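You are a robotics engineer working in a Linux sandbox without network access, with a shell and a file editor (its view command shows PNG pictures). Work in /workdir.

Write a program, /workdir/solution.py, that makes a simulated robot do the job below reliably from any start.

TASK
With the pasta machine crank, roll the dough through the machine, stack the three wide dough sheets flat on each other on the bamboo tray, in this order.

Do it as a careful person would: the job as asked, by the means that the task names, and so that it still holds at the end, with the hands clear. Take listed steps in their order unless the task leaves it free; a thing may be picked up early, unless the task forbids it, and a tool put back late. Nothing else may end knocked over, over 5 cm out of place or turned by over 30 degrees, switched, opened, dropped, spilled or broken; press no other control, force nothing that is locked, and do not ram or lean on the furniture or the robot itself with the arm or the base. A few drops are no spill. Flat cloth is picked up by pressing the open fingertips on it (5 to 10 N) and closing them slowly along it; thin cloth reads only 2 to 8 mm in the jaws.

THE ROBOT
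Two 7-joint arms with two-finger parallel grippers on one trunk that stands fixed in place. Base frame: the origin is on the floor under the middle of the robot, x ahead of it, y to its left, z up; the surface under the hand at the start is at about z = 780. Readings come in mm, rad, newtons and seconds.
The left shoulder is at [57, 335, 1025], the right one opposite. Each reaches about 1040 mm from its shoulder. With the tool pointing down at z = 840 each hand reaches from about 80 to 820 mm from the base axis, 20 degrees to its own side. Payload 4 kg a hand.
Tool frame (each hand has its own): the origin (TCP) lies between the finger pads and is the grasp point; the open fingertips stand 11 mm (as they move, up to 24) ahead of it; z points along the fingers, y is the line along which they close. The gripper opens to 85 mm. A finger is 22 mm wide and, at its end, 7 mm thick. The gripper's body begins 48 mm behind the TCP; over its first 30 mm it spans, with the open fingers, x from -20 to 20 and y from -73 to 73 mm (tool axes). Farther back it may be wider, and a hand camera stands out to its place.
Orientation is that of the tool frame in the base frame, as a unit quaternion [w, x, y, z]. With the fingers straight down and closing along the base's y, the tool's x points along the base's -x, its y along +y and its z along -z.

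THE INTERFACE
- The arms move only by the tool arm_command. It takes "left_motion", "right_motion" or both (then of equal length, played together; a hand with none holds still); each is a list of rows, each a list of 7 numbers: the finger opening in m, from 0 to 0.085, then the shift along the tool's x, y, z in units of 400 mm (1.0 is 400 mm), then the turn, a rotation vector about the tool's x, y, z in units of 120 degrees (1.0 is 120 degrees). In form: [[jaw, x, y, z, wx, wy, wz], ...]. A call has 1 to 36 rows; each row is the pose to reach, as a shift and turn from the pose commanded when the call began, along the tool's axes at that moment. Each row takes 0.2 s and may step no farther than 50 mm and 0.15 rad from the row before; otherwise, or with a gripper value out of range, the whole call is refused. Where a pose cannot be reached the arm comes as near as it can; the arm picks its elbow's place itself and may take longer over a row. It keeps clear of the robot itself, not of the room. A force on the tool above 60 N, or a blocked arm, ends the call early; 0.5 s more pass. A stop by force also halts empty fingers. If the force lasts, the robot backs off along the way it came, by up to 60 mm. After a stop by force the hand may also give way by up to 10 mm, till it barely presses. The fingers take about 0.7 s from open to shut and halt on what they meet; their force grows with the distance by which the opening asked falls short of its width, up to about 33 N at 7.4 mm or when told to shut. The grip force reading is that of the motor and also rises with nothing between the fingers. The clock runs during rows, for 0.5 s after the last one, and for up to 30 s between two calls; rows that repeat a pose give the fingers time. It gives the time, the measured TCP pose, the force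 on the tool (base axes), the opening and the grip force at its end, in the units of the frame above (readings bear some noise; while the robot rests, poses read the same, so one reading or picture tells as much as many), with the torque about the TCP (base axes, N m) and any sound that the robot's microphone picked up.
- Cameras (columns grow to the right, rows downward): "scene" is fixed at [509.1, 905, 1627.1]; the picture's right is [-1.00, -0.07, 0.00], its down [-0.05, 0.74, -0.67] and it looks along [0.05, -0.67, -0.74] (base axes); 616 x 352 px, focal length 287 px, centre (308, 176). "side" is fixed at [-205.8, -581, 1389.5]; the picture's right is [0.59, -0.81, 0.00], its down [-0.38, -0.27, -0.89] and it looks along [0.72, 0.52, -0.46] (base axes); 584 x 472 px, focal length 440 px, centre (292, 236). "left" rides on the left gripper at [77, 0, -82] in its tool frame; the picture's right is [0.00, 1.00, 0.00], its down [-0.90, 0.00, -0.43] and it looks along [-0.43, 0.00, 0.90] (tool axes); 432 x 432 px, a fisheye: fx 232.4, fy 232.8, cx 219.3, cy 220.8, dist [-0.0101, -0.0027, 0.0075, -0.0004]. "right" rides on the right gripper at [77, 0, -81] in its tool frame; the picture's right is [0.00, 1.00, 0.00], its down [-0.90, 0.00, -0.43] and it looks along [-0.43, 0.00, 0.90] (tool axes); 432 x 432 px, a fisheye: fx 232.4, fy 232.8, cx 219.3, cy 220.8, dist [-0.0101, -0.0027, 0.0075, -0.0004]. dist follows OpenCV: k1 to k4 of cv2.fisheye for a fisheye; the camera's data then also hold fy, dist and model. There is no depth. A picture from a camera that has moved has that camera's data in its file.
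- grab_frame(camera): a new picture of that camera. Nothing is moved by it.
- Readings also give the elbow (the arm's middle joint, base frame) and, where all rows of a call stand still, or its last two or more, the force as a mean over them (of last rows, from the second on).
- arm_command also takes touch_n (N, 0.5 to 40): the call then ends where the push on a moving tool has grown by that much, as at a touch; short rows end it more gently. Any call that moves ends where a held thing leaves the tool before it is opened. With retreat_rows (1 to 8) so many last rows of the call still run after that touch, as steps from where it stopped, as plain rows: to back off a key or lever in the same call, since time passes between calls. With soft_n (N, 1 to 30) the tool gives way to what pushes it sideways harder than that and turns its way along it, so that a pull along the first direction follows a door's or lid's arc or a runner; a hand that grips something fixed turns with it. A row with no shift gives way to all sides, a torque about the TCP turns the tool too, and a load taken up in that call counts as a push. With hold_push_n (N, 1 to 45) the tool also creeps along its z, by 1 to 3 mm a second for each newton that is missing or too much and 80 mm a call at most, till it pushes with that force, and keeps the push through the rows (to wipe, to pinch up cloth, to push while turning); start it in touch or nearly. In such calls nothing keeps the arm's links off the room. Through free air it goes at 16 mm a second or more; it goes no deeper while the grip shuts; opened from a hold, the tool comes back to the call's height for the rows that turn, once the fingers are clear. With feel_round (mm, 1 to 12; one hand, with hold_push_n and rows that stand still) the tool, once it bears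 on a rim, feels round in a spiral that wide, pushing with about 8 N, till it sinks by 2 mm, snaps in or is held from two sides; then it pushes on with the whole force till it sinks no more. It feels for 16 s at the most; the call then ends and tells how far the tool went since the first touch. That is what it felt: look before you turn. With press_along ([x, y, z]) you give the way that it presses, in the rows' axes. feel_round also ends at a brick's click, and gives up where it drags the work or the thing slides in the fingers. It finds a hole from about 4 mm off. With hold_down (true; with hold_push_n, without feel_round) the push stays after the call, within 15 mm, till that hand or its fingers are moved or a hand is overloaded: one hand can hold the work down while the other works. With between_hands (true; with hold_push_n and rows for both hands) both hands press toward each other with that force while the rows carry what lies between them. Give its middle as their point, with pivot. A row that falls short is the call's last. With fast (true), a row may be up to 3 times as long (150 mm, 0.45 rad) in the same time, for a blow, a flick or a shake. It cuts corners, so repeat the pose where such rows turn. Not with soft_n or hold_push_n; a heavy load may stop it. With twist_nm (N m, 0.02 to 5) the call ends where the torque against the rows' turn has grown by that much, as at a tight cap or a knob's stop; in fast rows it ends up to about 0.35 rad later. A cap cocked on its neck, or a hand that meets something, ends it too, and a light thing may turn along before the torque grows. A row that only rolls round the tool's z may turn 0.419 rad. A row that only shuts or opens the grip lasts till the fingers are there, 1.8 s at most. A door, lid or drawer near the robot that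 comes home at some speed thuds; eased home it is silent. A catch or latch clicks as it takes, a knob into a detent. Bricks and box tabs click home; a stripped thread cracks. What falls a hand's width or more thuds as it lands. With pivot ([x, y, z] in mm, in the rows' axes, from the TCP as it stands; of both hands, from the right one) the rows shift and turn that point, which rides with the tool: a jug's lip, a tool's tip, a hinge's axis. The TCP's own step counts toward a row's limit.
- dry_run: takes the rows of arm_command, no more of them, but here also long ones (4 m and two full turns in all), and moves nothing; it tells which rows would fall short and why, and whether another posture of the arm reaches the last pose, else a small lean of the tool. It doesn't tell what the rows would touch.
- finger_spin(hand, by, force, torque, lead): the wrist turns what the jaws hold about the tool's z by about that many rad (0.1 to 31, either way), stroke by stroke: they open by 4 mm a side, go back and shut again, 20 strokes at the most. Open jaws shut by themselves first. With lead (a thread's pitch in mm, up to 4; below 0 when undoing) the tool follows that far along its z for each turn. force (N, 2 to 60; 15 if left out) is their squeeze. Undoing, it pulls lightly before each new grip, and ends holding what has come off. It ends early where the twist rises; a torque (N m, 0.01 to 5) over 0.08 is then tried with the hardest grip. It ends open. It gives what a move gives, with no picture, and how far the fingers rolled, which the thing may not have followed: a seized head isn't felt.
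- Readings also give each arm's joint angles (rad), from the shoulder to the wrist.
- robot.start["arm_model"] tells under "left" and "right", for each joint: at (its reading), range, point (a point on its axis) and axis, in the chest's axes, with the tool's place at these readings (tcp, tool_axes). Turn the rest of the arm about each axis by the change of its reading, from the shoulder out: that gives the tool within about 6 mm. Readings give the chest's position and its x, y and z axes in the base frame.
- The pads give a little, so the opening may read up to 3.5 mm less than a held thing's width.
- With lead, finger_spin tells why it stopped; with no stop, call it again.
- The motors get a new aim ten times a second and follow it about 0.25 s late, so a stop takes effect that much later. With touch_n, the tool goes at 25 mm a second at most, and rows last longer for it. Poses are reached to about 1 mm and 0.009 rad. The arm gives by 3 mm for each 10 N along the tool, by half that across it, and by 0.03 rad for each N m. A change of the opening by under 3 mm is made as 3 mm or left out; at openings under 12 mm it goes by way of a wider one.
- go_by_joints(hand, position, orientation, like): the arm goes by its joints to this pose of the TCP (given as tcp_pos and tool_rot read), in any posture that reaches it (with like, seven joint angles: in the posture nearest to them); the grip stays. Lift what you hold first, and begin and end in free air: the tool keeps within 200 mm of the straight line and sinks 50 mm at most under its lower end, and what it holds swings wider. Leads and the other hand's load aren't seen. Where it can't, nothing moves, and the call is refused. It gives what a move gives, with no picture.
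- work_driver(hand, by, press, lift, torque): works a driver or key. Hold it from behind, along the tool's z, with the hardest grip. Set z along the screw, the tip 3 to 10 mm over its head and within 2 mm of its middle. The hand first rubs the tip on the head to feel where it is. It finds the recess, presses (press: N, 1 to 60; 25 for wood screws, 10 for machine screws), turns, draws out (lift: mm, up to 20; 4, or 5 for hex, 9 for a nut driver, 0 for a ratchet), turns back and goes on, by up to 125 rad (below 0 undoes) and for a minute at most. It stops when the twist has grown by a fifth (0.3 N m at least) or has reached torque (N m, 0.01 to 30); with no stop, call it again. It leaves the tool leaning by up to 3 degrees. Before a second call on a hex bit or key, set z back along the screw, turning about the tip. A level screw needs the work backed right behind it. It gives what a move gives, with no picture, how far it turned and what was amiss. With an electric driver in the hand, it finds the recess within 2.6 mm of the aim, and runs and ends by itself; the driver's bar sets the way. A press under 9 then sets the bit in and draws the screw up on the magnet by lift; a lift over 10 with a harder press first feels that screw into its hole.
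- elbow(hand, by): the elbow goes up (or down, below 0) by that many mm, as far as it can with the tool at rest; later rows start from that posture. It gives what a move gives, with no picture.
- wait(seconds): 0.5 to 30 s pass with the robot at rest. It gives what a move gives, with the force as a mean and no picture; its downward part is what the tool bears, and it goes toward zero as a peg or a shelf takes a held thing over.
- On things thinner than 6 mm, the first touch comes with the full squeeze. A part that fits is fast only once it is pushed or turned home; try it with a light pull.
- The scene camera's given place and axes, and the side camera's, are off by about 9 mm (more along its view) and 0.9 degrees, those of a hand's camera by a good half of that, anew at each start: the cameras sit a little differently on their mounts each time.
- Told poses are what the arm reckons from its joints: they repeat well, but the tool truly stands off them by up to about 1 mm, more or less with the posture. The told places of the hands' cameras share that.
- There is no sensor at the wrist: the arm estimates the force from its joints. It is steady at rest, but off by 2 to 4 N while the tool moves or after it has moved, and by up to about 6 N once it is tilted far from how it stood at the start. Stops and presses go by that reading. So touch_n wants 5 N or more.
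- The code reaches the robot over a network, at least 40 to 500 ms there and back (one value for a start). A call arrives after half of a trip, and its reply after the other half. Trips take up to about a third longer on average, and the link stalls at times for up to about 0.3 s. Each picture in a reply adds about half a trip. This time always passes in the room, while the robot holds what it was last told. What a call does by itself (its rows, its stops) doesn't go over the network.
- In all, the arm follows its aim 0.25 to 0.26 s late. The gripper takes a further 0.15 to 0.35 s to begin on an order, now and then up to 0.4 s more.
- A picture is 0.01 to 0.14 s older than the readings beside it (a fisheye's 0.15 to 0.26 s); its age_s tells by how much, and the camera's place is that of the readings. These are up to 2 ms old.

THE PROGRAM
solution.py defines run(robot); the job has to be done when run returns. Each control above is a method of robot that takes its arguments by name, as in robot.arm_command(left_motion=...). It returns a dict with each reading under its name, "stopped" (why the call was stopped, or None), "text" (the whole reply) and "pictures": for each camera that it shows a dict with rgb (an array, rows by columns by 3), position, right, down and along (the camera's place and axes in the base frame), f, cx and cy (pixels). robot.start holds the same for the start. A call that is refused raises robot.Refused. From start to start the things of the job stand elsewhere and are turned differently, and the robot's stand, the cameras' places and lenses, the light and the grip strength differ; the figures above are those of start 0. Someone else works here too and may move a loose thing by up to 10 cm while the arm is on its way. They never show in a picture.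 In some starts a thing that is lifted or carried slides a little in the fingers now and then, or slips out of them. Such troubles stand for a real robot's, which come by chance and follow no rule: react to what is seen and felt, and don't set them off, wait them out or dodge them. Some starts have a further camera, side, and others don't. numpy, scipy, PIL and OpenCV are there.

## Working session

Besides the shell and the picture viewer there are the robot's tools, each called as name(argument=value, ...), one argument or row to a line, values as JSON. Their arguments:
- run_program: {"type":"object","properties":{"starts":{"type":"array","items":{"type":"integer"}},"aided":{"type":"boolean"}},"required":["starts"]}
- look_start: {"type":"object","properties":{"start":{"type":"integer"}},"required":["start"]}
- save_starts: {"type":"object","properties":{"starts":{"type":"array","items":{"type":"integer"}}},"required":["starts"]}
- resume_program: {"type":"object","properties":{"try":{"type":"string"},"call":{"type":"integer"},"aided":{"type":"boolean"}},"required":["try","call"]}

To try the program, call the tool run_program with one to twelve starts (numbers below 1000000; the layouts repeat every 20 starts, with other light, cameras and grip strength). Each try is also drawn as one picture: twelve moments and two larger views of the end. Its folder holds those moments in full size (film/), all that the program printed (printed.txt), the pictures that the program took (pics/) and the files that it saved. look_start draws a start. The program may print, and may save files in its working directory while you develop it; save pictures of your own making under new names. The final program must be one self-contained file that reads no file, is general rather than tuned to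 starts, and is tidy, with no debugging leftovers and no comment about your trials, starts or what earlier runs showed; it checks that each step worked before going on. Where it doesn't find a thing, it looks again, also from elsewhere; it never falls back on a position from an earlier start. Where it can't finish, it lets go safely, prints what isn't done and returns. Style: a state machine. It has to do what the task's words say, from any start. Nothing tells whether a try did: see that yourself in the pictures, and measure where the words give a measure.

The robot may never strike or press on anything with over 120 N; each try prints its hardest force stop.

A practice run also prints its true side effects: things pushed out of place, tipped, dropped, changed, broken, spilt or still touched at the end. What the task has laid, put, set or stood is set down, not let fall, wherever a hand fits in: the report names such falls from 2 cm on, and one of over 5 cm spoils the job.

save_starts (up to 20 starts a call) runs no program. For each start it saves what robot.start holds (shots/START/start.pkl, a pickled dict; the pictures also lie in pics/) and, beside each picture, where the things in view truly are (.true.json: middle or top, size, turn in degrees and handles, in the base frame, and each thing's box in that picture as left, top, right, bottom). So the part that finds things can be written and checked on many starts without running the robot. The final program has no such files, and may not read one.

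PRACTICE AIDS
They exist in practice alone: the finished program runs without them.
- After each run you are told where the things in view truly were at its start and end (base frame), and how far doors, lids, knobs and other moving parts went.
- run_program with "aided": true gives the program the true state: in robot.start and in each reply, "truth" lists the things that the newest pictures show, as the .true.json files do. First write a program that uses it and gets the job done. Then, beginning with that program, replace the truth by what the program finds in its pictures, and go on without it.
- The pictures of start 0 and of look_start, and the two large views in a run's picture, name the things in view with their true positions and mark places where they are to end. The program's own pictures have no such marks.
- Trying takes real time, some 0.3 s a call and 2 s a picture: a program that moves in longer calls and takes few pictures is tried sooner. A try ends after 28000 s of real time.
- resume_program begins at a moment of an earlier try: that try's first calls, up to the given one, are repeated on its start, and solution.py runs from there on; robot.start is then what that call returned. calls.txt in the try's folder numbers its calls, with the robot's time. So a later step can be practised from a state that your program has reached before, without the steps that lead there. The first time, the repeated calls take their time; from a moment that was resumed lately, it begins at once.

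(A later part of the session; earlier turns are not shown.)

```bash
cd /workdir && wc -l dev/main.py && sed -n 1,470p dev/main.py
```

```text
915 dev/main.py
"""Crank the dough through the pasta machine, then stack the three wide sheets on the bamboo tray.

The right hand turns the crank and carries each sheet by a fold pinched up near one end. The left
hand watches the tray and pats the folds flat. Lengths are in mm, angles in degrees, forces in N.
"""
from collections import Counter, namedtuple
from itertools import chain, product

import cv2
import numpy as np
from scipy import ndimage
from scipy.optimize import least_squares
from scipy.spatial.transform import Rotation

X, Y, Z = np.eye(3)
CAMERA_IN = np.diag([-1.0, 1.0, -1.0])   # fingers down, hand camera on the robot's side
CAMERA_OUT = np.diag([1.0, -1.0, -1.0])  # fingers down, hand camera on the far side

# Robot
WRIST_REACH = 724     # shoulder to wrist, with the elbow still a little bent
HAND_LENGTH = 334     # wrist to fingertips
TIP_REACH = 1042      # farthest level distance of the fingertips from the shoulder
WIDE_OPEN = 85

# Table and tray
TABLE = 780
TRAY_FLOOR = TABLE + 10
CLEAR = TABLE + 180   # empty fingertips pass over everything on the table
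CRUISE = TABLE + 295  # so does a hanging sheet

# Pasta machine
CRANK_RADIUS = 83
SHAFT_HEIGHT = TABLE + 100
FEED = np.array([195, -29, 21])     # from the middle of the handle's circle: along the shaft, forward, up
OUTLET = np.array([199, 75, -95])
STROKE = 30
MOST_TURNS = 5

# Sheets
SHEET_COUNT = 3
THICKNESS = 2.5
WHOLE_LENGTH = 178    # a sheet that looks shorter is partly hidden
PINCH_INSET = 42      # from the sheet's end to the middle of the open fingers
PINCH_SPAN = 58
PINCH_SHIFT = 16      # the fingers move inward while closing, so the short end is drawn in, not the body
GAPS = [5.8, 5.0, 4.3, 3.7, 3.7]               # openings that are tried on a fold, one after the other
THIN_GAPS = [3.4, 3.4, 3.2, 3.2, 3.0, 3.0, 2.7, 2.7]
REGRIP_SHIFTS = [9, -18, 9, 0]                 # along the fold, to dough that has not been squeezed yet
STAGGER = 13          # each fold lies this much farther along the stack, so that the folds don't pile up
PEEL = [(0, 15), (6, 30), (18, 50), (40, 80)]  # (along, up): lifts the fold without pulling on the sheet
RISE = [(-7, 33), (8, 55), (35, 87)]           # takes the open fingers off the fold and goes on in the same manner

Pose = namedtuple('Pose', 'tcp axes jaw')
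Outline = namedtuple('Outline', 'centre axis length width area')
Sheet = namedtuple('Sheet', 'head tail axis')  # it is held near its head; the axis points to its tail
Tray = namedtuple('Tray', 'corner axes')       # the floor's near right corner, and the two edges from there


class Trouble(Exception):
    """The job cannot go on."""


# ---------------------------------------------------------------------------------------- geometry

def unit(vector):
    return vector / np.linalg.norm(vector)


def level(vector):
    return vector * [1, 1, 0]


def at_height(point, z):
    return np.array([point[0], point[1], z])


def apart(a, b):
    return np.linalg.norm(level(a - b), axis=-1)


def turn(axis, degrees):
    return Rotation.from_rotvec(unit(axis) * np.radians(degrees)).as_matrix()


def yaw_of(direction):
    """The turn about the vertical that takes the base's y to this direction."""
    return np.degrees(np.arctan2(-direction[0], direction[1]))


def angle_between(a, b):
    return Rotation.from_matrix(a.T @ b).magnitude()


def tips_ahead(jaw):
    """How far the fingertips stand ahead of the TCP; they swing forward as they close."""
    return np.sqrt(57.5 ** 2 - (jaw / 2 - 5.5) ** 2) - 33


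def by_tips(tips, axes, jaw):
    return Pose(tips - axes[:, 2] * tips_ahead(jaw), axes, jaw)


def line(start, end, step):
    """Rows from one pose to another."""
    twist = Rotation.from_matrix(start.axes.T @ end.axes).as_rotvec()
    count = int(max(np.linalg.norm(end.tcp - start.tcp) / step, np.linalg.norm(twist) / 0.13)) + 1
    return [Pose(start.tcp + part * (end.tcp - start.tcp),
                 start.axes @ Rotation.from_rotvec(part * twist).as_matrix(),
                 start.jaw + part * (end.jaw - start.jaw)) for part in np.arange(1, count + 1) / count]


# -------------------------------------------------------------------------------------------- arms

class Kinematics:
    """The arm's model, used to choose a posture."""

    def __init__(self, start, side):
        model = start['arm_model'][side]
        chest, origin = np.array(start['chest axes']).T, np.array(start['chest position'])
        self.home = np.array(model['at'])
        self.low, self.high = np.array(model['range']).T
        self.points = np.array(model['point']) @ chest.T + origin
        self.hinges = np.array(model['axis']) @ chest.T
        self.tcp = chest @ model['tcp'] + origin
        self.axes = chest @ np.array(model['tool_axes']).T

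    def forward(self, angles):
        """The TCP, the tool's axes and the elbow."""
        turns = Rotation.from_rotvec(self.hinges * (angles - self.home)[:, None]).as_matrix()
        axes, shift, joints = np.eye(3), np.zeros(3), []
        for joint_turn, point in zip(turns, self.points):
            joints.append(axes @ point + shift)
            shift = shift + axes @ (point - joint_turn @ point)
            axes = axes @ joint_turn
        return axes @ self.tcp + shift, axes @ self.axes, joints[3]

    def posture(self, pose, seed, elbow_y=None):
        """Joint angles for the pose, near the six angles of the seed; the wrist rolls as it must."""
        def misfit(angles):
            tcp, axes, elbow = self.forward(angles)
            return np.r_[tcp - pose.tcp, 300 * Rotation.from_matrix(axes @ pose.axes.T).as_rotvec(),
                         0.3 * (angles[:6] - seed), 0 if elbow_y is None else 0.03 * (elbow[1] - elbow_y)]

        fits = [least_squares(misfit, [*seed, roll], bounds=(self.low + 0.1, self.high - 0.1), max_nfev=60)
                for roll in (-2.2, 0, 2.2)]
        return min(fits, key=lambda fit: fit.cost).x


class Arm:
    def __init__(self, robot, side):
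        self.robot, self.side = robot, side
        self.shoulder = np.array([60, 330 if side == 'left' else -330, 1025.0])
        self.kinematics = Kinematics(robot.start, side)
        self.camera_offset = np.zeros(3)  # how far the camera sits off its given place, in tool axes
        self.reply = robot.start
        self.aim = self.measured

    @property
    def measured(self):
        w, x, y, z = self.reply[f'{self.side}_tool_rot']
        return Pose(np.array(self.reply[f'{self.side}_tcp_pos'], float), Rotation.from_quat([x, y, z, w]).as_matrix(),
                    min(self.reply[f'{self.side}_grip_width'], WIDE_OPEN))

    @property
    def tips(self):
        tcp, axes, jaw = self.measured
        return tcp + axes[:, 2] * tips_ahead(jaw)

    @property
    def squeeze(self):
        return self.reply[f'{self.side}_grasp_force']

    @property
    def arrived(self):
        tcp, axes, _ = self.measured
        return np.linalg.norm(tcp - self.aim.tcp) < 5 and angle_between(axes, self.aim.axes) < 0.1

    @property
    def lost_load(self):
        return 'left the tool' in (self.reply['stopped'] or '')

    def look(self):
        picture = dict(self.robot.grab_frame(camera=self.side)['pictures'][self.side])
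        picture['position'] = picture['position'] + self.aim.axes @ self.camera_offset
        return picture

    def tilt_for(self, tips, reach=WRIST_REACH):
        """How far from the vertical the fingers must point outward to get there."""
        offset = tips - self.shoulder
        span = np.linalg.norm(offset, axis=-1)
        slack = np.arccos(np.clip((span ** 2 + HAND_LENGTH ** 2 - reach ** 2) / (2 * HAND_LENGTH * span), -1, 1))
        return np.degrees(np.maximum(0, np.arccos(-offset[..., 2] / span) - slack))

    def over(self, tips, jaw, yaw=0.0, tilt=None):
        """The pose with the fingertips there, pointing as nearly down as the reach allows."""
        tilt = self.tilt_for(tips) if tilt is None else tilt
        return by_tips(tips, turn(np.cross(tips - self.shoulder, Z), tilt) @ turn(Z, yaw) @ CAMERA_OUT, jaw)

    def play(self, poses, **options):
        """Goes through the poses, one a row. Tells whether it came to the end."""
        for first in range(0, len(poses), 36):
            part, (tcp, axes, _) = poses[first:first + 36], self.aim
            rows = [np.r_[np.clip(pose.jaw, 0, WIDE_OPEN) / 1000, axes.T @ (pose.tcp - tcp) / 400,
                          Rotation.from_matrix(axes.T @ pose.axes).as_rotvec() / np.radians(120)].tolist()
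                    for pose in part]
            self.reply = self.robot.arm_command(**{f'{self.side}_motion': rows}, **options)
            self.aim = part[-1]
            cut_short = bool(self.reply['stopped']) or ('out of reach' in self.reply['text'] and not self.arrived)
            if cut_short or 'hold_push_n' in options:
                self.aim = self.measured._replace(jaw=self.aim.jaw)
            if cut_short:
                return False
        return True

    def attempt(self, *poses, step=35, **options):
        """Goes in straight lines from pose to pose. Tells whether it came to the end."""
        return self.play([row for start, end in zip((self.aim,) + poses, poses) for row in line(start, end, step)],
                         **options)

    def move(self, *poses, step=35):
        if not self.attempt(*poses, step=step):
            raise Trouble(f"the {self.side} arm was held up ({self.reply['stopped'] or 'out of reach'})")

    def jaws(self, opening):
        self.play([self.aim._replace(jaw=opening)])

    def swing(self, pose, elbow_y=None):
        """Goes to the pose by its joints, with the elbow up, or leaning inward to elbow_y."""
        if elbow_y is None:
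            offset = pose.tcp - self.shoulder
            seed = [np.arctan2(offset[1], offset[0]) * self.kinematics.hinges[0, 2], 0.5, 0, 1.3, 0, 1.3]
        else:
            seed = [0.4, 0.5, 1.1, 1.4, -0.4, 1.5]
        x, y, z, w = Rotation.from_matrix(pose.axes).as_quat().tolist()
        self.reply = self.robot.go_by_joints(hand=self.side, position=pose.tcp.tolist(), orientation=[w, x, y, z],
                                             like=self.kinematics.posture(pose, seed, elbow_y).tolist())
        if self.reply['stopped']:
            self.aim = self.measured
            raise Trouble(f"the {self.side} arm was held up ({self.reply['stopped']})")
        self.aim = pose._replace(jaw=self.aim.jaw)

    def glide(self, yaw, stations, fast=False):
        """Moves without jerks through stations of (fingertips, yaw, mm a row), beginning at the given yaw."""
        knots = np.array([[*self.tips, yaw]] + [[*tips, station_yaw] for tips, station_yaw, _ in stations])
        lengths = np.linalg.norm(np.diff(knots[:, :3], axis=0), axis=1)
        times = np.r_[0, np.cumsum(lengths / [speed for _, _, speed in stations])]
        step_limit, turn_limit, tilt_rate = (147, 0.435, 11.5) if fast else (49, 0.145, 5.7)
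        while True:
            fine = np.arange(-2.9, times[-1] + 3.9, 0.1)
            path = np.array([np.interp(fine, times, column) for column in knots.T]).T
            path = ndimage.gaussian_filter1d(path, 13, axis=0, mode='nearest')[10::10]
            path[-1] = knots[-1]
            rows = np.arange(len(path))
            tilts = (self.tilt_for(path[:, :3]) - tilt_rate * abs(rows[:, None] - rows)).max(axis=1)
            poses = [self.over(point[:3], self.aim.jaw, point[3], tilt) for point, tilt in zip(path, tilts)]
            if all(np.linalg.norm(a.tcp - b.tcp) < step_limit and angle_between(a.axes, b.axes) < turn_limit
                   for a, b in zip(poses, poses[1:])):
                return self.play(line(self.aim, poses[0], 35) + poses[1:], **({'fast': True} if fast else {}))
            times *= 1.05


# ------------------------------------------------------------------------------------------ vision

def project(picture, points):
    """The column and row at which points of the base frame appear."""
    local = (points - picture['position']) @ np.array([picture['right'], picture['down'], picture['along']]).T
    if picture.get('model') == 'fisheye':
        radius = np.hypot(local[..., 0], local[..., 1]) + 1e-9
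        angle = np.arctan2(radius, local[..., 2])
        scale = angle * np.polyval([*picture['dist'][::-1], 1], angle ** 2) / radius
    else:
        scale = 1 / np.maximum(local[..., 2], 1)
    return np.stack([picture['cx'] + picture['f'] * scale * local[..., 0],
                     picture['cy'] + picture.get('fy', picture['f']) * scale * local[..., 1]], axis=-1)


class Plan:
    """A picture redrawn as seen from above, on a level square about a point."""

    def __init__(self, picture, centre, half, cell=1.0):
        steps = np.arange(-half, half, cell)
        self.cell = cell
        self.points = centre + steps[:, None, None] * X + steps[None, :, None] * Y
        pixels = project(picture, self.points).astype(np.float32)
        self.rgb = cv2.remap(np.asarray(picture['rgb'], np.float32), pixels, None, cv2.INTER_LINEAR)

    def colours(self, blur=1.0):
        return np.moveaxis(cv2.GaussianBlur(self.rgb, (0, 0), blur / self.cell), -1, 0)

    def morph(self, image, operation, size):
        width = int(size / self.cell) // 2 * 2 + 1
        disc = cv2.getStructuringElement(cv2.MORPH_ELLIPSE, (width, width))
        return cv2.morphologyEx(image.astype(np.uint8), operation, disc)

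    def patches(self, mask, least_area):
        """The points of each connected patch, largest first."""
        count, labels, stats, _ = cv2.connectedComponentsWithStats(mask.astype(np.uint8))
        found = [self.points[labels == label] for label in range(1, count)
                 if stats[label, cv2.CC_STAT_AREA] * self.cell ** 2 >= least_area]
        return sorted(found, key=len, reverse=True)

    def outline(self, patch):
        """The rectangle that has the patch's moments."""
        spread, axes = np.linalg.eigh(np.cov(patch[:, :2].T))
        width, length = np.sqrt(12 * np.maximum(spread, 0))
        return Outline(patch.mean(axis=0), np.r_[axes[:, 1], 0], length, width, len(patch) * self.cell ** 2)


def orange_things(plan):
    """Bright orange patches, together with their shaded sides and highlights."""
    red, green, blue = plan.colours()
    yellowish = (green - blue > 25) & (blue < 0.4 * red) & (red > 0.85 * green)
    bright = yellowish & (red > 125) & (green < 0.8 * red)
    mask = yellowish & plan.morph(bright, cv2.MORPH_DILATE, 15)
    patches = plan.patches(plan.morph(plan.morph(mask, cv2.MORPH_CLOSE, 11), cv2.MORPH_OPEN, 9), 400)
    return [shape for shape in map(plan.outline, patches) if shape.area < 8000]


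def find_handle(picture, near):
    rods = [shape for shape in orange_things(Plan(picture, near, 170)) if shape.length > 1.6 * shape.width]
    return min(rods, key=lambda shape: apart(shape.centre, near), default=None)


def triangulate(sightings):
    """From sightings of (camera place, tool axes, a point on the ray): the thing's place and the camera's offset."""
    terms, targets = [], []
    for place, axes, point in sightings:
        ray = unit(point - place)
        across = np.eye(3) - np.outer(ray, ray)
        terms.append(np.hstack([across, -across @ axes[:, :2]]))
        targets.append(across @ place)
    answer = np.linalg.lstsq(np.vstack(terms), np.concatenate(targets), rcond=None)[0]
    return answer[:3], np.r_[answer[3:], 0]


def dough_on_table(plan):
    """Dough is warmer in colour than the mat, its glare and the flour, both in light and in shade."""
    red, green, blue = plan.colours()
    warmth = (red - blue) / (red + blue + 20)
    even = plan.morph(green, cv2.MORPH_GRADIENT, 5) < 12
    pale = plan.morph(even & (green > 120) & (red > 0.8 * green) & (red < 1.28 * green), cv2.MORPH_ERODE, 13) > 0
    sample = np.sort(warmth[pale & (warmth < 0.36)])[-int(2500 / plan.cell ** 2):]
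    if not len(sample):
        return np.zeros_like(pale)
    least = max(np.median(sample) - 0.07, np.median(sample) / 4, 0.008)
    return (warmth > least) & (red < 1.3 * green) & (red > 0.45 * green) & (green > 55)


def dough_cover(plan, start, axis, length):
    """The share of a narrow strip of the table that dough covers."""
    offsets = plan.points - (start + length / 2 * axis)
    strip = (abs(offsets @ axis) < length / 2) & (abs(offsets @ np.cross(Z, axis)) < 18)
    return dough_on_table(plan)[strip].mean()


def dough_piece_at(picture, place):
    """Whether a small patch of one warm, pale colour lies there."""
    plan = Plan(picture, place, 110)
    red, green, blue = plan.colours(2)
    warmth = (red - blue) / (red + blue + 20)
    pale = (green > 90) & (red > 0.8 * green) & (red < 1.35 * green)
    sample = warmth[pale & (apart(plan.points, place) < 30)]
    if len(sample) < 600:
        return False
    patches = plan.patches(plan.morph(pale & (warmth > np.median(sample) - 0.07), cv2.MORPH_OPEN, 21), 1000)
    return any(apart(shape.centre, place) < 35 and shape.length < 105 for shape in map(plan.outline, patches))


def looks_like_sheet(plan, inside):
    """A sheet is pale and smooth and has sharp edges, unlike a shadow, a glare or a lump."""
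    colours = plan.colours()
    steps = np.max([plan.morph(colour, cv2.MORPH_GRADIENT, 7) for colour in colours], axis=0)
    rim, core = plan.morph(inside, cv2.MORPH_GRADIENT, 3) > 0, plan.morph(inside, cv2.MORPH_ERODE, 13) > 0
    return np.median(colours[1][inside]) > 130 and (steps[rim] > 25).mean() > 0.6 and (steps[core] < 14).mean() > 0.55


def as_sheet(plan, patch, toward):
    """The two ends of an oblong patch, with its tail pointing more or less that way."""
    shape = plan.outline(patch)
    axis, offsets = shape.axis * np.sign(shape.axis @ toward), patch - shape.centre
    spine = offsets[abs(offsets @ np.cross(Z, axis)) < 10] @ axis
    head, tail = (at_height(shape.centre + end * axis, TABLE) for end in (spine.min(), spine.max()))
    return Sheet(head, tail, axis)


def find_sheets(plan, toward):
    """The wide sheets that lie on the table, told apart by the dark grooves between them."""
    red = plan.colours()[0]
    mask = dough_on_table(plan)
    grooves, _ = ndimage.label(red < 0.88 * plan.morph(red, cv2.MORPH_CLOSE, 9), np.ones((3, 3)))
    for label, box in enumerate(ndimage.find_objects(grooves), 1):
        if max(grooves[box].shape) > 20:
            mask[box] &= grooves[box] != label
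    depth = ndimage.distance_transform_edt(mask)
    cores, count = ndimage.label(depth > 14)
    distance, nearest = ndimage.distance_transform_edt(cores == 0, return_indices=True)
    owner = np.where(mask & (distance < 21), cores[tuple(nearest)], 0)
    sheets = []
    for inside in (owner == label for label in range(1, count + 1)):
        shape = plan.outline(plan.points[inside])
        if (110 < shape.length < 250 and 38 < shape.width < 85 and shape.area > 0.8 * shape.length * shape.width
                and looks_like_sheet(plan, inside)):
            sheets.append(as_sheet(plan, plan.points[inside], toward))
    return sheets


def length_of(*sheets):
    return sum(apart(sheet.head, sheet.tail) for sheet in sheets)


def spot_tray(picture):
    """The middle of the largest stretch of light brown weave within reach."""
    plan = Plan(picture, np.array([600, 100, TRAY_FLOOR]), 900, 8.0)
    red, green, _ = plan.colours(8)
    weave = (red > 1.12 * green) & (green > 0.6 * red) & (abs(plan.points[..., 0] - 600) < 420)
    score = ndimage.uniform_filter(weave * green, int(280 / plan.cell))
    return plan.points.reshape(-1, 3)[score.argmax()] if score.max() > 35 else None


def find_tray(picture, near):
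    plan = Plan(picture, at_height(near, TRAY_FLOOR), 400, 2.0)
    red, green, _ = plan.colours(3)
    redness = (red - green) / (red + green + 20)
    lit = (apart(plan.points, near) < 130) & (redness > 0.03) & (red > 80)
    if lit.sum() < 1000:
        return None
    mask = plan.morph(redness > np.median(redness[lit]) - 0.065, cv2.MORPH_OPEN, 10)
    for patch in plan.patches(mask, 35000):
        _, sides, angle = cv2.minAreaRect(patch[:, :2].astype(np.float32))
        if apart(patch, near).min() < 60 and 220 < min(sides) and max(sides) < 470:
            axes = turn(Z, (angle + 45) % 90 - 45)
            return Tray(axes @ np.percentile(patch @ axes, 0.5, axis=0), axes)
    return None


def unchanged(before, after, centre):
    """Whether the fine pattern about a point is the same in two pictures."""
    plans = [Plan(picture, centre, 90) for picture in (before, after)]
    return np.corrcoef([(plan.colours(1.5)[0] - plan.colours(5)[0]).ravel() for plan in plans])[0, 1] > 0.75


def piles_on_tray(plan):
    """The wide patches of dough, which is paler than the weave around it and less red."""
    red, green, _ = plan.colours(1.5)
    redness = (red - green) / (red + green + 20)
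    weave = (redness > 0.09) & (red > 70)
    if not weave.any():
        return []
    dough = (redness < np.median(redness[weave]) - 0.06) & (green > 1.15 * np.median(green[weave]))
    return plan.patches(plan.morph(plan.morph(dough, cv2.MORPH_CLOSE, 5), cv2.MORPH_OPEN, 33), 3000)


def measure_stack(picture, head, axis):
    """The length of the pile that begins there and the width of its middle part."""
    middle = head + 75 * axis
    for pile in piles_on_tray(Plan(picture, middle, 160)):
        if apart(pile, middle).min() < 5:
            along, across = (pile - middle) @ axis, (pile - middle) @ np.cross(Z, axis)
            return np.ptp(along), np.ptp(across[abs(along) < 35])
    return 0, 0


def lifted_area(before, after, tips):
    """How much dough shows around the raised fingertips where there was only the tray before."""
    old, new = (Plan(picture, tips, 90) for picture in (before, after))
    red, green, blue = new.colours(1.5)
    backdrop = old.colours(1.5)[1] + 1
    exposure = np.median((green / backdrop)[backdrop >= np.median(backdrop)])
    pale = (np.minimum(red, green) > blue + 12) & (green > np.maximum(100, exposure * backdrop + 25))
    return int(new.morph(pale & (apart(new.points, tips) < 34), cv2.MORPH_OPEN, 5).sum())
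```

```bash
cd /workdir && sed -n 470,920p dev/main.py
```

```text
    return int(new.morph(pale & (apart(new.points, tips) < 34), cv2.MORPH_OPEN, 5).sum())


# ----------------------------------------------------------------------------------- state machine

class Job:
    """Each state is a method that returns the next state, or None at the end."""

    def __init__(self, robot):
        self.robot = robot
        self.left, self.right = Arm(robot, 'left'), Arm(robot, 'right')
        self.setbacks = Counter()
        self.faults = []
        self.hub = None         # the middle of the handle's circle
        self.machine = None     # its axes: along the shaft, forward, up
        self.spoke = None       # from the hub to the handle
        self.turns = 0
        self.rolled = False
        self.tray = None
        self.tray_view = None   # the left hand's latest picture of the tray
        self.spot = None        # where the held end of a sheet goes on the tray
        self.way = None         # from there along the stack
        self.sheet = None
        self.fold = None        # where the sheet in work has been pinched up
        self.regrips = 0
        self.delivered = False  # whether it was felt or seen in the hand over the tray
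        self.stacked = 0
        self.stripped = set()   # the layers that clung to the fingers

    def run(self):
        state = self.find_crank
        try:
            while state:
                state = state()
        except (Trouble, self.robot.Refused) as trouble:
            self.faults.append(str(trouble))
            self.let_go()
        self.report()

    def again(self, state, problem, limit=3):
        self.setbacks[problem, self.stacked] += 1
        if self.setbacks[problem, self.stacked] > limit:
            raise Trouble(problem)
        return state

    def room_views(self):
        for camera in ('scene', 'side'):
            if camera in self.robot.start['pictures']:
                yield self.robot.grab_frame(camera=camera)['pictures'][camera]

    # Rolling

    def handle_leads(self):
        """Places at which to look for the handle: orange things in any view, then along the table's front."""
        front = np.array([450, -200, SHAFT_HEIGHT - 30.0])
        for picture in chain([self.right.look()], self.room_views()):
            for shape in orange_things(Plan(picture, front, 550, 2.0)):
                if 200 < shape.centre[0] < 700:
                    yield shape.centre
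        for y in (-200, 0, 200):
            yield front + y * Y

    def sight_handle(self, near):
        """Views from two sides, with the hand turned two ways, give the handle and calibrate the hand's camera."""
        arm, pivot = self.right, at_height(near, SHAFT_HEIGHT - 30)
        above = (CRANK_RADIUS + 85) * Z
        try:
            arm.swing(Pose(pivot + above, CAMERA_IN, WIDE_OPEN), elbow_y=near[1] + 240)
        except self.robot.Refused:
            return None
        free_roll = -140 * np.sign(arm.reply['right_joint angles'][6])
        sightings, directions = [], []
        for lean, roll in ((-22, 0), (8, 0), (8, free_roll), (-22, free_roll)):
            pose = Pose(pivot + turn(X, lean) @ above, turn(X, lean) @ turn(Z, roll) @ CAMERA_IN, WIDE_OPEN)
            arm.attempt(pose, pose)
            picture = arm.look()
            rod = find_handle(picture, near)
            if rod is None:
                return None
            sightings.append((picture['position'], arm.aim.axes, rod.centre))
            directions.append(rod.axis * np.sign(rod.axis[0]))
        handle, offset = triangulate(sightings)
        if abs(handle[2] - SHAFT_HEIGHT) > CRANK_RADIUS + 15 or np.linalg.norm(offset) > 25:
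            return None
        arm.camera_offset = arm.camera_offset + offset
        return handle, unit(np.mean(directions, axis=0))

    def view_machine(self, hub):
        pose = Pose(hub + self.machine @ [170, 60, 150], self.machine @ CAMERA_IN, WIDE_OPEN)
        self.right.move(pose, pose)
        return self.right.look()

    def find_crank(self):
        for near in self.handle_leads():
            sighting = self.sight_handle(near)
            if sighting is None:
                continue
            handle, shaft = sighting
            if self.hub is None:
                self.machine = np.column_stack([shaft, np.cross(Z, shaft), Z])
                aside = np.sqrt(max(CRANK_RADIUS ** 2 - (handle[2] - SHAFT_HEIGHT) ** 2, 0))
                hubs = [at_height(handle + side * aside * self.machine[:, 1], SHAFT_HEIGHT) for side in (-1, 1)]
                self.hub = next((hub for hub in hubs
                                 if dough_piece_at(self.view_machine(hub), hub + self.machine @ FEED)), None)
            if self.hub is not None:
                shaft = self.machine[:, 0]
                self.spoke = CRANK_RADIUS * unit(handle - self.hub - (handle - self.hub) @ shaft * shaft)
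                return self.turn_crank
        raise Trouble('the pasta machine with its dough was not found')

    def turn_crank(self):
        """One whole turn. The hand rolls with the handle for a stroke, then opens a little and rolls back."""
        arm, shaft = self.right, self.machine[:, 0]
        upright = self.machine @ CAMERA_IN
        leaning = turn(shaft, -18) @ upright

        def on_handle(angle, jaw, roll=0.0, back=0.0):
            axes = turn(shaft, roll) @ leaning
            return Pose(self.hub + turn(shaft, angle + roll) @ self.spoke - back * axes[:, 2], axes, jaw)

        def above(pose):
            return Pose(at_height(pose.tcp, SHAFT_HEIGHT + 150), upright, pose.jaw)

        arm.swing(above(on_handle(0, 50)), elbow_y=self.hub[1] + 330)
        arm.move(on_handle(0, 50, back=70))
        turned = 0
        going = arm.attempt(on_handle(0, 44), step=15)
        while going and turned < 360:
            going = (arm.play([on_handle(turned, 12, roll) for roll in np.linspace(0, STROKE, 6)])
                     and 16 < arm.measured.jaw < 30)
            if going:
                outward = unit(arm.aim.tcp - self.hub)
                self.hub = self.hub + 0.6 * ((arm.measured.tcp - arm.aim.tcp) @ outward) * outward
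                turned += STROKE
                going = arm.attempt(arm.aim._replace(jaw=34), on_handle(turned, 34))
        arm.jaws(50)
        clear = arm.aim._replace(tcp=arm.aim.tcp - 60 * arm.aim.axes[:, 2])
        arm.move(clear, above(clear))
        if not going:
            return self.again(self.find_crank, 'the crank could not be turned')
        self.turns += 1
        return self.check_rolled

    def check_rolled(self):
        """The dough has left the feed and lies at the outlet; a second turn frees its tail from the rollers."""
        if self.turns >= 2:
            picture = self.view_machine(self.hub)
            waiting, out = (dough_piece_at(picture, self.hub + self.machine @ place) for place in (FEED, OUTLET))
            self.rolled = out and not waiting
        return self.choose_spot if self.rolled or self.turns == MOST_TURNS else self.turn_crank

    # Stacking

    def tray_leads(self):
        for picture in self.room_views():
            if (middle := spot_tray(picture)) is not None:
                yield middle
        for y in (450, 250, 650):
            yield np.array([650, y, TRAY_FLOOR])

    def sight_tray(self):
        for near in self.tray_leads():
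            self.left.swing(self.left.over(at_height(near - [90, 45, 0], TABLE + 250), WIDE_OPEN))
            self.tray_view = self.left.look()
            if tray := find_tray(self.tray_view, near):
                return tray
        raise Trouble('the bamboo tray was not found')

    def choose_spot(self):
        """The stack is to lie in the corner nearest to the right arm, pointing away from its shoulder.
        Once it is begun, it goes wherever the tray goes."""
        former = self.tray
        self.tray = corner, axes = self.sight_tray()
        if self.stacked:
            change = axes @ former.axes.T
            self.spot, self.way = corner + change @ (self.spot - former.corner), change @ self.way
        else:
            inset = np.clip(TIP_REACH - 190 - apart(corner, self.right.shoulder), 85, 120)
            self.spot = corner + inset * axes @ unit(X + Y)
            self.way = unit(level(self.spot - self.right.shoulder))
        if apart(self.spot, self.right.shoulder) > TIP_REACH - 100:
            raise Trouble('the tray is too far away to lay a sheet flat on it')
        return self.find_sheet

    def sheet_leads(self):
        """Places from which to look for sheets: around the likeliest one, then between the machine and the tray."""
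        likely = (self.sheet.head + self.sheet.tail) / 2 if self.sheet else np.array([680, self.hub[1] + 220, TABLE])
        for shift in (30 * Y, 120 * Y, 60 * X - 40 * Y):
            yield likely + shift
        for x in (680, 500):
            for y in np.arange(self.hub[1] + 220, self.tray.corner[1], 180):
                yield np.array([x, y, TABLE])

    def table_about(self, near):
        """A view of the table that leaves out the machine, the rolled dough and the tray."""
        plan = Plan(self.right.look(), at_height(near, TABLE + THICKNESS), 260)
        plan.rgb[((plan.points - self.hub) @ self.machine[:, 1] < OUTLET[1])
                 | (apart(plan.points, self.hub + self.machine @ OUTLET) < 70)
                 | ((plan.points - self.tray.corner) @ self.tray.axes > -45).all(axis=-1)] = 0
        return plan

    def close_view(self):
        """The table as seen from straight above the end of the sheet that is pinched."""
        arm, (head, tail, axis) = self.right, self.sheet
        pose = arm.over(head + 50 * axis - 40 * np.cross(axis, Z) + 120 * Z, WIDE_OPEN, yaw_of(axis))
        arm.move(pose, pose)
        return self.table_about((head + tail) / 2)

    def find_sheet(self):
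        """Takes the nearest sheet. Glare may hide part of one, so it looks from other places while any is missing."""
        arm, sheets = self.right, []
        for views, near in enumerate(self.sheet_leads(), 1):
            pose = arm.over(at_height(near, CLEAR), WIDE_OPEN)
            if angle_between(arm.aim.axes, pose.axes) > 2:
                arm.swing(arm.over(at_height(near, CLEAR + 70), WIDE_OPEN))
            arm.move(pose, pose)
            sheets = max(sheets, find_sheets(self.table_about(near), self.way), key=lambda found: length_of(*found))
            whole = sum(length_of(sheet) > WHOLE_LENGTH for sheet in sheets)
            if whole >= SHEET_COUNT - self.stacked or (sheets and views >= 3):
                self.sheet = min(sheets, key=lambda sheet: apart(sheet.tail, arm.shoulder))
                return self.confirm_sheet
        raise Trouble('no further sheet was found')

    def confirm_sheet(self):
        """A last look, which may show more of the sheet, or that someone has moved it."""
        plan = self.close_view()
        for seen in find_sheets(plan, self.sheet.axis):
            if apart(seen.head, self.sheet.head) < 25 and length_of(seen) > length_of(self.sheet) + 10:
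                self.sheet = seen
        head, _, axis = self.sheet
        if dough_cover(plan, head + 8 * axis, axis, 100) > 0.9 and dough_cover(plan, head - 28 * axis, axis, 20) < 0.3:
            self.fold, self.regrips = head + (PINCH_INSET + PINCH_SHIFT) * axis, 0
            return self.pinch
        return self.again(self.find_sheet, 'a sheet was not where it had been seen')

    def at_fold(self, jaw, height, along=0.0):
        """The pose with the lowest corner of the fingertips that high above the table."""
        arm, axis = self.right, self.sheet.axis
        axes = arm.over(self.fold, jaw, yaw_of(axis), arm.tilt_for(self.fold + 8 * Z, WRIST_REACH + 7)).axes
        return by_tips(self.fold + along * axis + (height + abs(axes[2, :2]) @ [11, 7]) * Z, axes, jaw)

    def pinch(self):
        """Presses the open fingertips on the sheet and closes them slowly, so that a fold rises between them."""
        arm, axis = self.right, self.sheet.axis

        def fingers(jaw, height):
            return self.at_fold(jaw, height, -PINCH_SHIFT * (jaw - 8) / (PINCH_SPAN - 8))

        hover = arm.over(self.fold - PINCH_SHIFT * axis + 45 * Z, PINCH_SPAN, yaw_of(axis))
        arm.move(hover, hover)
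        arm.move(fingers(PINCH_SPAN, 7), step=20)
        arm.attempt(fingers(PINCH_SPAN, -6), step=2, touch_n=5)
        height = arm.measured.tcp[2] - fingers(PINCH_SPAN, 0).tcp[2]
        arm.play([fingers(jaw, height) for jaw in np.linspace(PINCH_SPAN, 8, 16)[1:]],
                 hold_push_n=6, press_along=(-arm.aim.axes[2]).tolist())
        arm.play([fingers(8, 3.5)] * 2)
        return self.watch_tray

    def watch_from_aside(self):
        axes = turn(self.way, -20) @ turn(Z, yaw_of(self.way) + 90) @ CAMERA_OUT
        pose = by_tips(self.on_stack(-20, 150, 210), axes, WIDE_OPEN)
        self.left.move(pose, pose)

    def watch_tray(self):
        """Makes sure that nobody has moved the tray. Then the left hand stands aside and watches the stack."""
        if not unchanged(self.tray_view, self.left.look(), self.on_stack(70, 0)):
            self.choose_spot()
        self.watch_from_aside()
        self.tray_view = self.left.look()
        return self.grip

    def grip(self):
        """Tightens no more than it must, as a hard grip makes the dough cling to the fingers. From then on it
        asks for just under the opening reached, so that the fingers stay as they are."""
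        arm = self.right
        for gap in GAPS + THIN_GAPS * (self.regrips > 2):
            arm.jaws(gap + 6.5)
            arm.jaws(gap)
            if arm.squeeze > 1.2 and arm.measured.jaw < 5.3:
                arm.play([arm.aim._replace(jaw=max(arm.measured.jaw - 0.6, THICKNESS))] * 4)
                if 0.9 < arm.squeeze < 8 and arm.measured.jaw > THICKNESS - 0.6:
                    return self.lift
        return self.regrip

    def lift(self):
        arm, axis, yaw = self.right, self.sheet.axis, yaw_of(self.sheet.axis)
        peel = [(self.fold + along * axis + up * Z, yaw, 18) for along, up in PEEL]
        if arm.glide(yaw, peel) and self.holds_sheet():
            return self.carry
        arm.glide(yaw, [station for station in peel[:0:-1] if station[0][2] < arm.tips[2]]
                  + [(self.fold + 3 * axis + 24 * Z, yaw, 18)])
        return self.regrip

    def holds_sheet(self):
        """The force on so soft a thing is close to the reading's noise, so a low reading is taken again."""
        readings = [self.right.squeeze]
        while np.mean(readings) < 0.9 and len(readings) < 3:
            self.right.play([self.right.aim])
            readings.append(self.right.squeeze)
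        return np.mean(readings) > 0.6

    def dough_at_fingers(self):
        """Whether the left hand's camera sees dough hanging from the right hand, over the tray."""
        return lifted_area(self.tray_view, self.left.look(), self.right.tips) > 100

    def regrip(self):
        """Lets go of the fold and takes it again; starts over if that is no use or the sheet has shifted."""
        arm, axis = self.right, self.sheet.axis
        arm.jaws(34)
        arm.move(arm.over(self.fold + 70 * Z, 34, yaw_of(axis)), step=15)
        if self.regrips == len(REGRIP_SHIFTS) or dough_cover(self.close_view(), self.fold + 15 * axis, axis, 80) < 0.85:
            return self.again(self.find_sheet, 'a sheet could not be picked up')
        self.fold = self.fold + REGRIP_SHIFTS[self.regrips] * np.cross(Z, axis)
        self.regrips += 1
        hover = arm.over(self.fold + 70 * Z, 34, yaw_of(axis))
        arm.move(hover, hover, hover, self.at_fold(34, 25), step=20)
        arm.attempt(self.at_fold(34, 3.5), step=4, touch_n=5)
        arm.play([arm.aim._replace(jaw=jaw) for jaw in np.linspace(34, 12, 7)])
        return self.watch_tray

    def carry(self):
        """Peels the sheet off, carries it hanging and lets its tail trail onto the stack, all in one go:
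        dough stretches for as long as it hangs."""
        arm, axis = self.right, self.sheet.axis
        first, last = yaw_of(axis), yaw_of(self.way)
        hang = apart(self.sheet.tail, self.fold) + 4
        farthest = min(TIP_REACH - apart(self.on_stack(0, 0), arm.shoulder), hang + 45)
        airborne = self.fold + (hang - 42) * axis + hang * Z
        arrival = self.on_stack(farthest, hang + 30)
        course = unit(level(arrival - airborne))
        stations = [(airborne, first, 42),
                    (at_height(airborne + 125 * course, CRUISE), 0.7 * first + 0.3 * last, 70),
                    (at_height(arrival - 270 * course, CRUISE), 0.2 * first + 0.8 * last, 70),
                    (arrival, last, 56),
                    (self.on_stack(farthest - 10, hang + 18), last, 12),
                    (self.on_stack(hang - 55, hang - 25), last, 22),
                    (self.on_stack(*PEEL[-1]), last, 18)]
        if arm.glide(first, stations, fast=True):
            self.delivered = arm.squeeze > 0.6 or self.dough_at_fingers()
            return self.lay
        if not arm.lost_load:
            raise Trouble('the right arm was held up while it carried a sheet')
        arm.jaws(WIDE_OPEN)
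        arm.move(arm.over(at_height(arm.tips, max(arm.tips[2], CLEAR)), WIDE_OPEN, first))
        return self.again(self.find_sheet, 'a sheet slipped out on the way')

    def on_stack(self, along, up, across=0.0):
        """A place reckoned from where the fold of the sheet in work is to lie."""
        return (self.spot + (along + self.stacked * STAGGER) * self.way + across * np.cross(Z, self.way)
                + (up + self.stacked * THICKNESS) * Z)

    def lay(self):
        """The more the hand is tilted, the farther it draws back first, so that the short end is not tucked under."""
        arm, yaw = self.right, yaw_of(self.way)
        extra = 0.45 * arm.tilt_for(self.spot)
        room = 2 * self.stacked + 0.25 * extra
        curve = [(18 - 0.3 * extra, 52, 16), (5 - 0.9 * extra, 33 + room / 2, 16), (1 - extra, 25 + room, 5),
                 (-1 - 0.45 * extra, 16 + room, 5), (-2, 9 + room, 5)]
        arm.glide(yaw, [(self.on_stack(along, up), yaw, speed) for along, up, speed in curve])
        arm.jaws(20)
        return self.withdraw

    def withdraw(self):
        """Rises in an arc over the sheet and checks that no dough comes along."""
        arm, yaw = self.right, yaw_of(self.way)
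        arm.move(*(arm.over(self.on_stack(along, up), 20, yaw) for along, up in RISE), step=12)
        if self.dough_at_fingers():
            return self.again(self.strip_fingers, 'a sheet clings to the fingers')
        back = arm.shoulder + 520 * self.way
        arm.move(arm.over(self.on_stack(-40, 140), 40, yaw), arm.over(at_height(back, CLEAR + 40), WIDE_OPEN, yaw),
                 arm.over(at_height(self.fold - 60 * X, CLEAR), WIDE_OPEN))
        return self.flatten if self.delivered else self.again(self.find_sheet, 'a sheet slipped out on the way')

    def strip_fingers(self):
        """Sets the dough down again. The left fingers hold it on both sides of the right ones, which pull out."""
        left, right, yaw = self.left, self.right, yaw_of(self.way)
        right.move(*(right.over(self.on_stack(along, up), 14, yaw) for along, up in RISE[::-1]),
                   right.over(self.on_stack(-9, 11 + 2 * self.stacked), 14, yaw, 34), step=12)
        axes = turn(np.cross(Z, self.way), 28) @ turn(Z, yaw + 90) @ CAMERA_OUT
        far, near, close, down = (by_tips(self.on_stack(-15, 8 + self.stacked) - back * axes[:, 2], axes, 29)
                                  for back in (130, 55, 25, 0))
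        left.move(far, near)
        left.move(close, step=8)
        left.attempt(down, step=3, touch_n=5)
        right.move(right.aim._replace(tcp=right.aim.tcp - 44 * right.aim.axes[:, 2]), step=45)
        left.move(near, far, step=15)
        self.stripped.add(self.stacked)
        self.watch_from_aside()
        return self.withdraw

    def flatten(self):
        """The left fingertips, turned across the sheet, pat the fold down from its ends to its middle.
        A sheet that had to be stripped off the fingers is patted all the way to its end."""
        arm, yaw = self.left, yaw_of(self.way) + 90
        crest, low = -3 - 0.2 * self.right.tilt_for(self.spot), 4.5 + self.stacked
        places = np.linspace(crest, -22 - self.stacked * STAGGER, 3) if self.stacked in self.stripped else [crest]
        arm.move(arm.over(self.on_stack(crest, 120), 50, yaw), arm.over(self.on_stack(crest, 40), 50, yaw))
        for jaw, along in product((50, 14), places):
            raised, down = (arm.over(self.on_stack(along, up), jaw, yaw) for up in (34, low))
            arm.move(raised, raised, raised, down, down, raised, step=6)
        return self.check_stack

    def check_stack(self):
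        arm = self.left
        pose = arm.over(self.on_stack(60, 130, 15), WIDE_OPEN, yaw_of(self.way))
        arm.move(arm.aim._replace(tcp=arm.aim.tcp + 30 * Z), pose, pose)
        self.tray_view = arm.look()
        length, width = measure_stack(self.tray_view, self.on_stack(0, THICKNESS), self.way)
        self.stacked += 1
        if not (130 < length < 250 and width < 85):
            self.faults.append(f'sheet {self.stacked} does not lie flat and in line on the stack')
        return self.find_sheet if self.stacked < SHEET_COUNT else self.stand_clear

    # Ending

    def stand_clear(self):
        self.left.move(self.left.over(at_height(self.spot + [-100, 150, 0], CRUISE), WIDE_OPEN))

    def let_go(self):
        """Sets down whatever is held, opens the fingers and raises both hands."""
        for arm in (self.right, self.left):
            try:
                if arm.measured.jaw < 8:
                    fall = max(0, arm.tips[2] - TRAY_FLOOR - 10)
                    arm.attempt(arm.aim._replace(tcp=arm.aim.tcp - fall * Z), step=5, touch_n=5)
                arm.jaws(max(arm.measured.jaw, 40))
                rise = max(0, CLEAR + 60 - arm.tips[2])
                arm.attempt(arm.aim._replace(tcp=arm.aim.tcp + rise * Z), step=15)
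            except self.robot.Refused as refusal:
                self.faults.append(str(refusal))

    def report(self):
        if not self.rolled:
            self.faults.append('the dough was not seen to come through the machine')
        if self.stacked < SHEET_COUNT:
            self.faults.append(f'only {self.stacked} of {SHEET_COUNT} sheets are stacked')
        if self.faults:
            print('Not done: ' + '; '.join(self.faults))
        else:
            print('The dough is rolled and the sheets are stacked.')
        for layer in sorted(self.stripped):
            print(f'Sheet {layer + 1} clung to the fingers; its held end may be creased.')


def run(robot):
    Job(robot).run()
```

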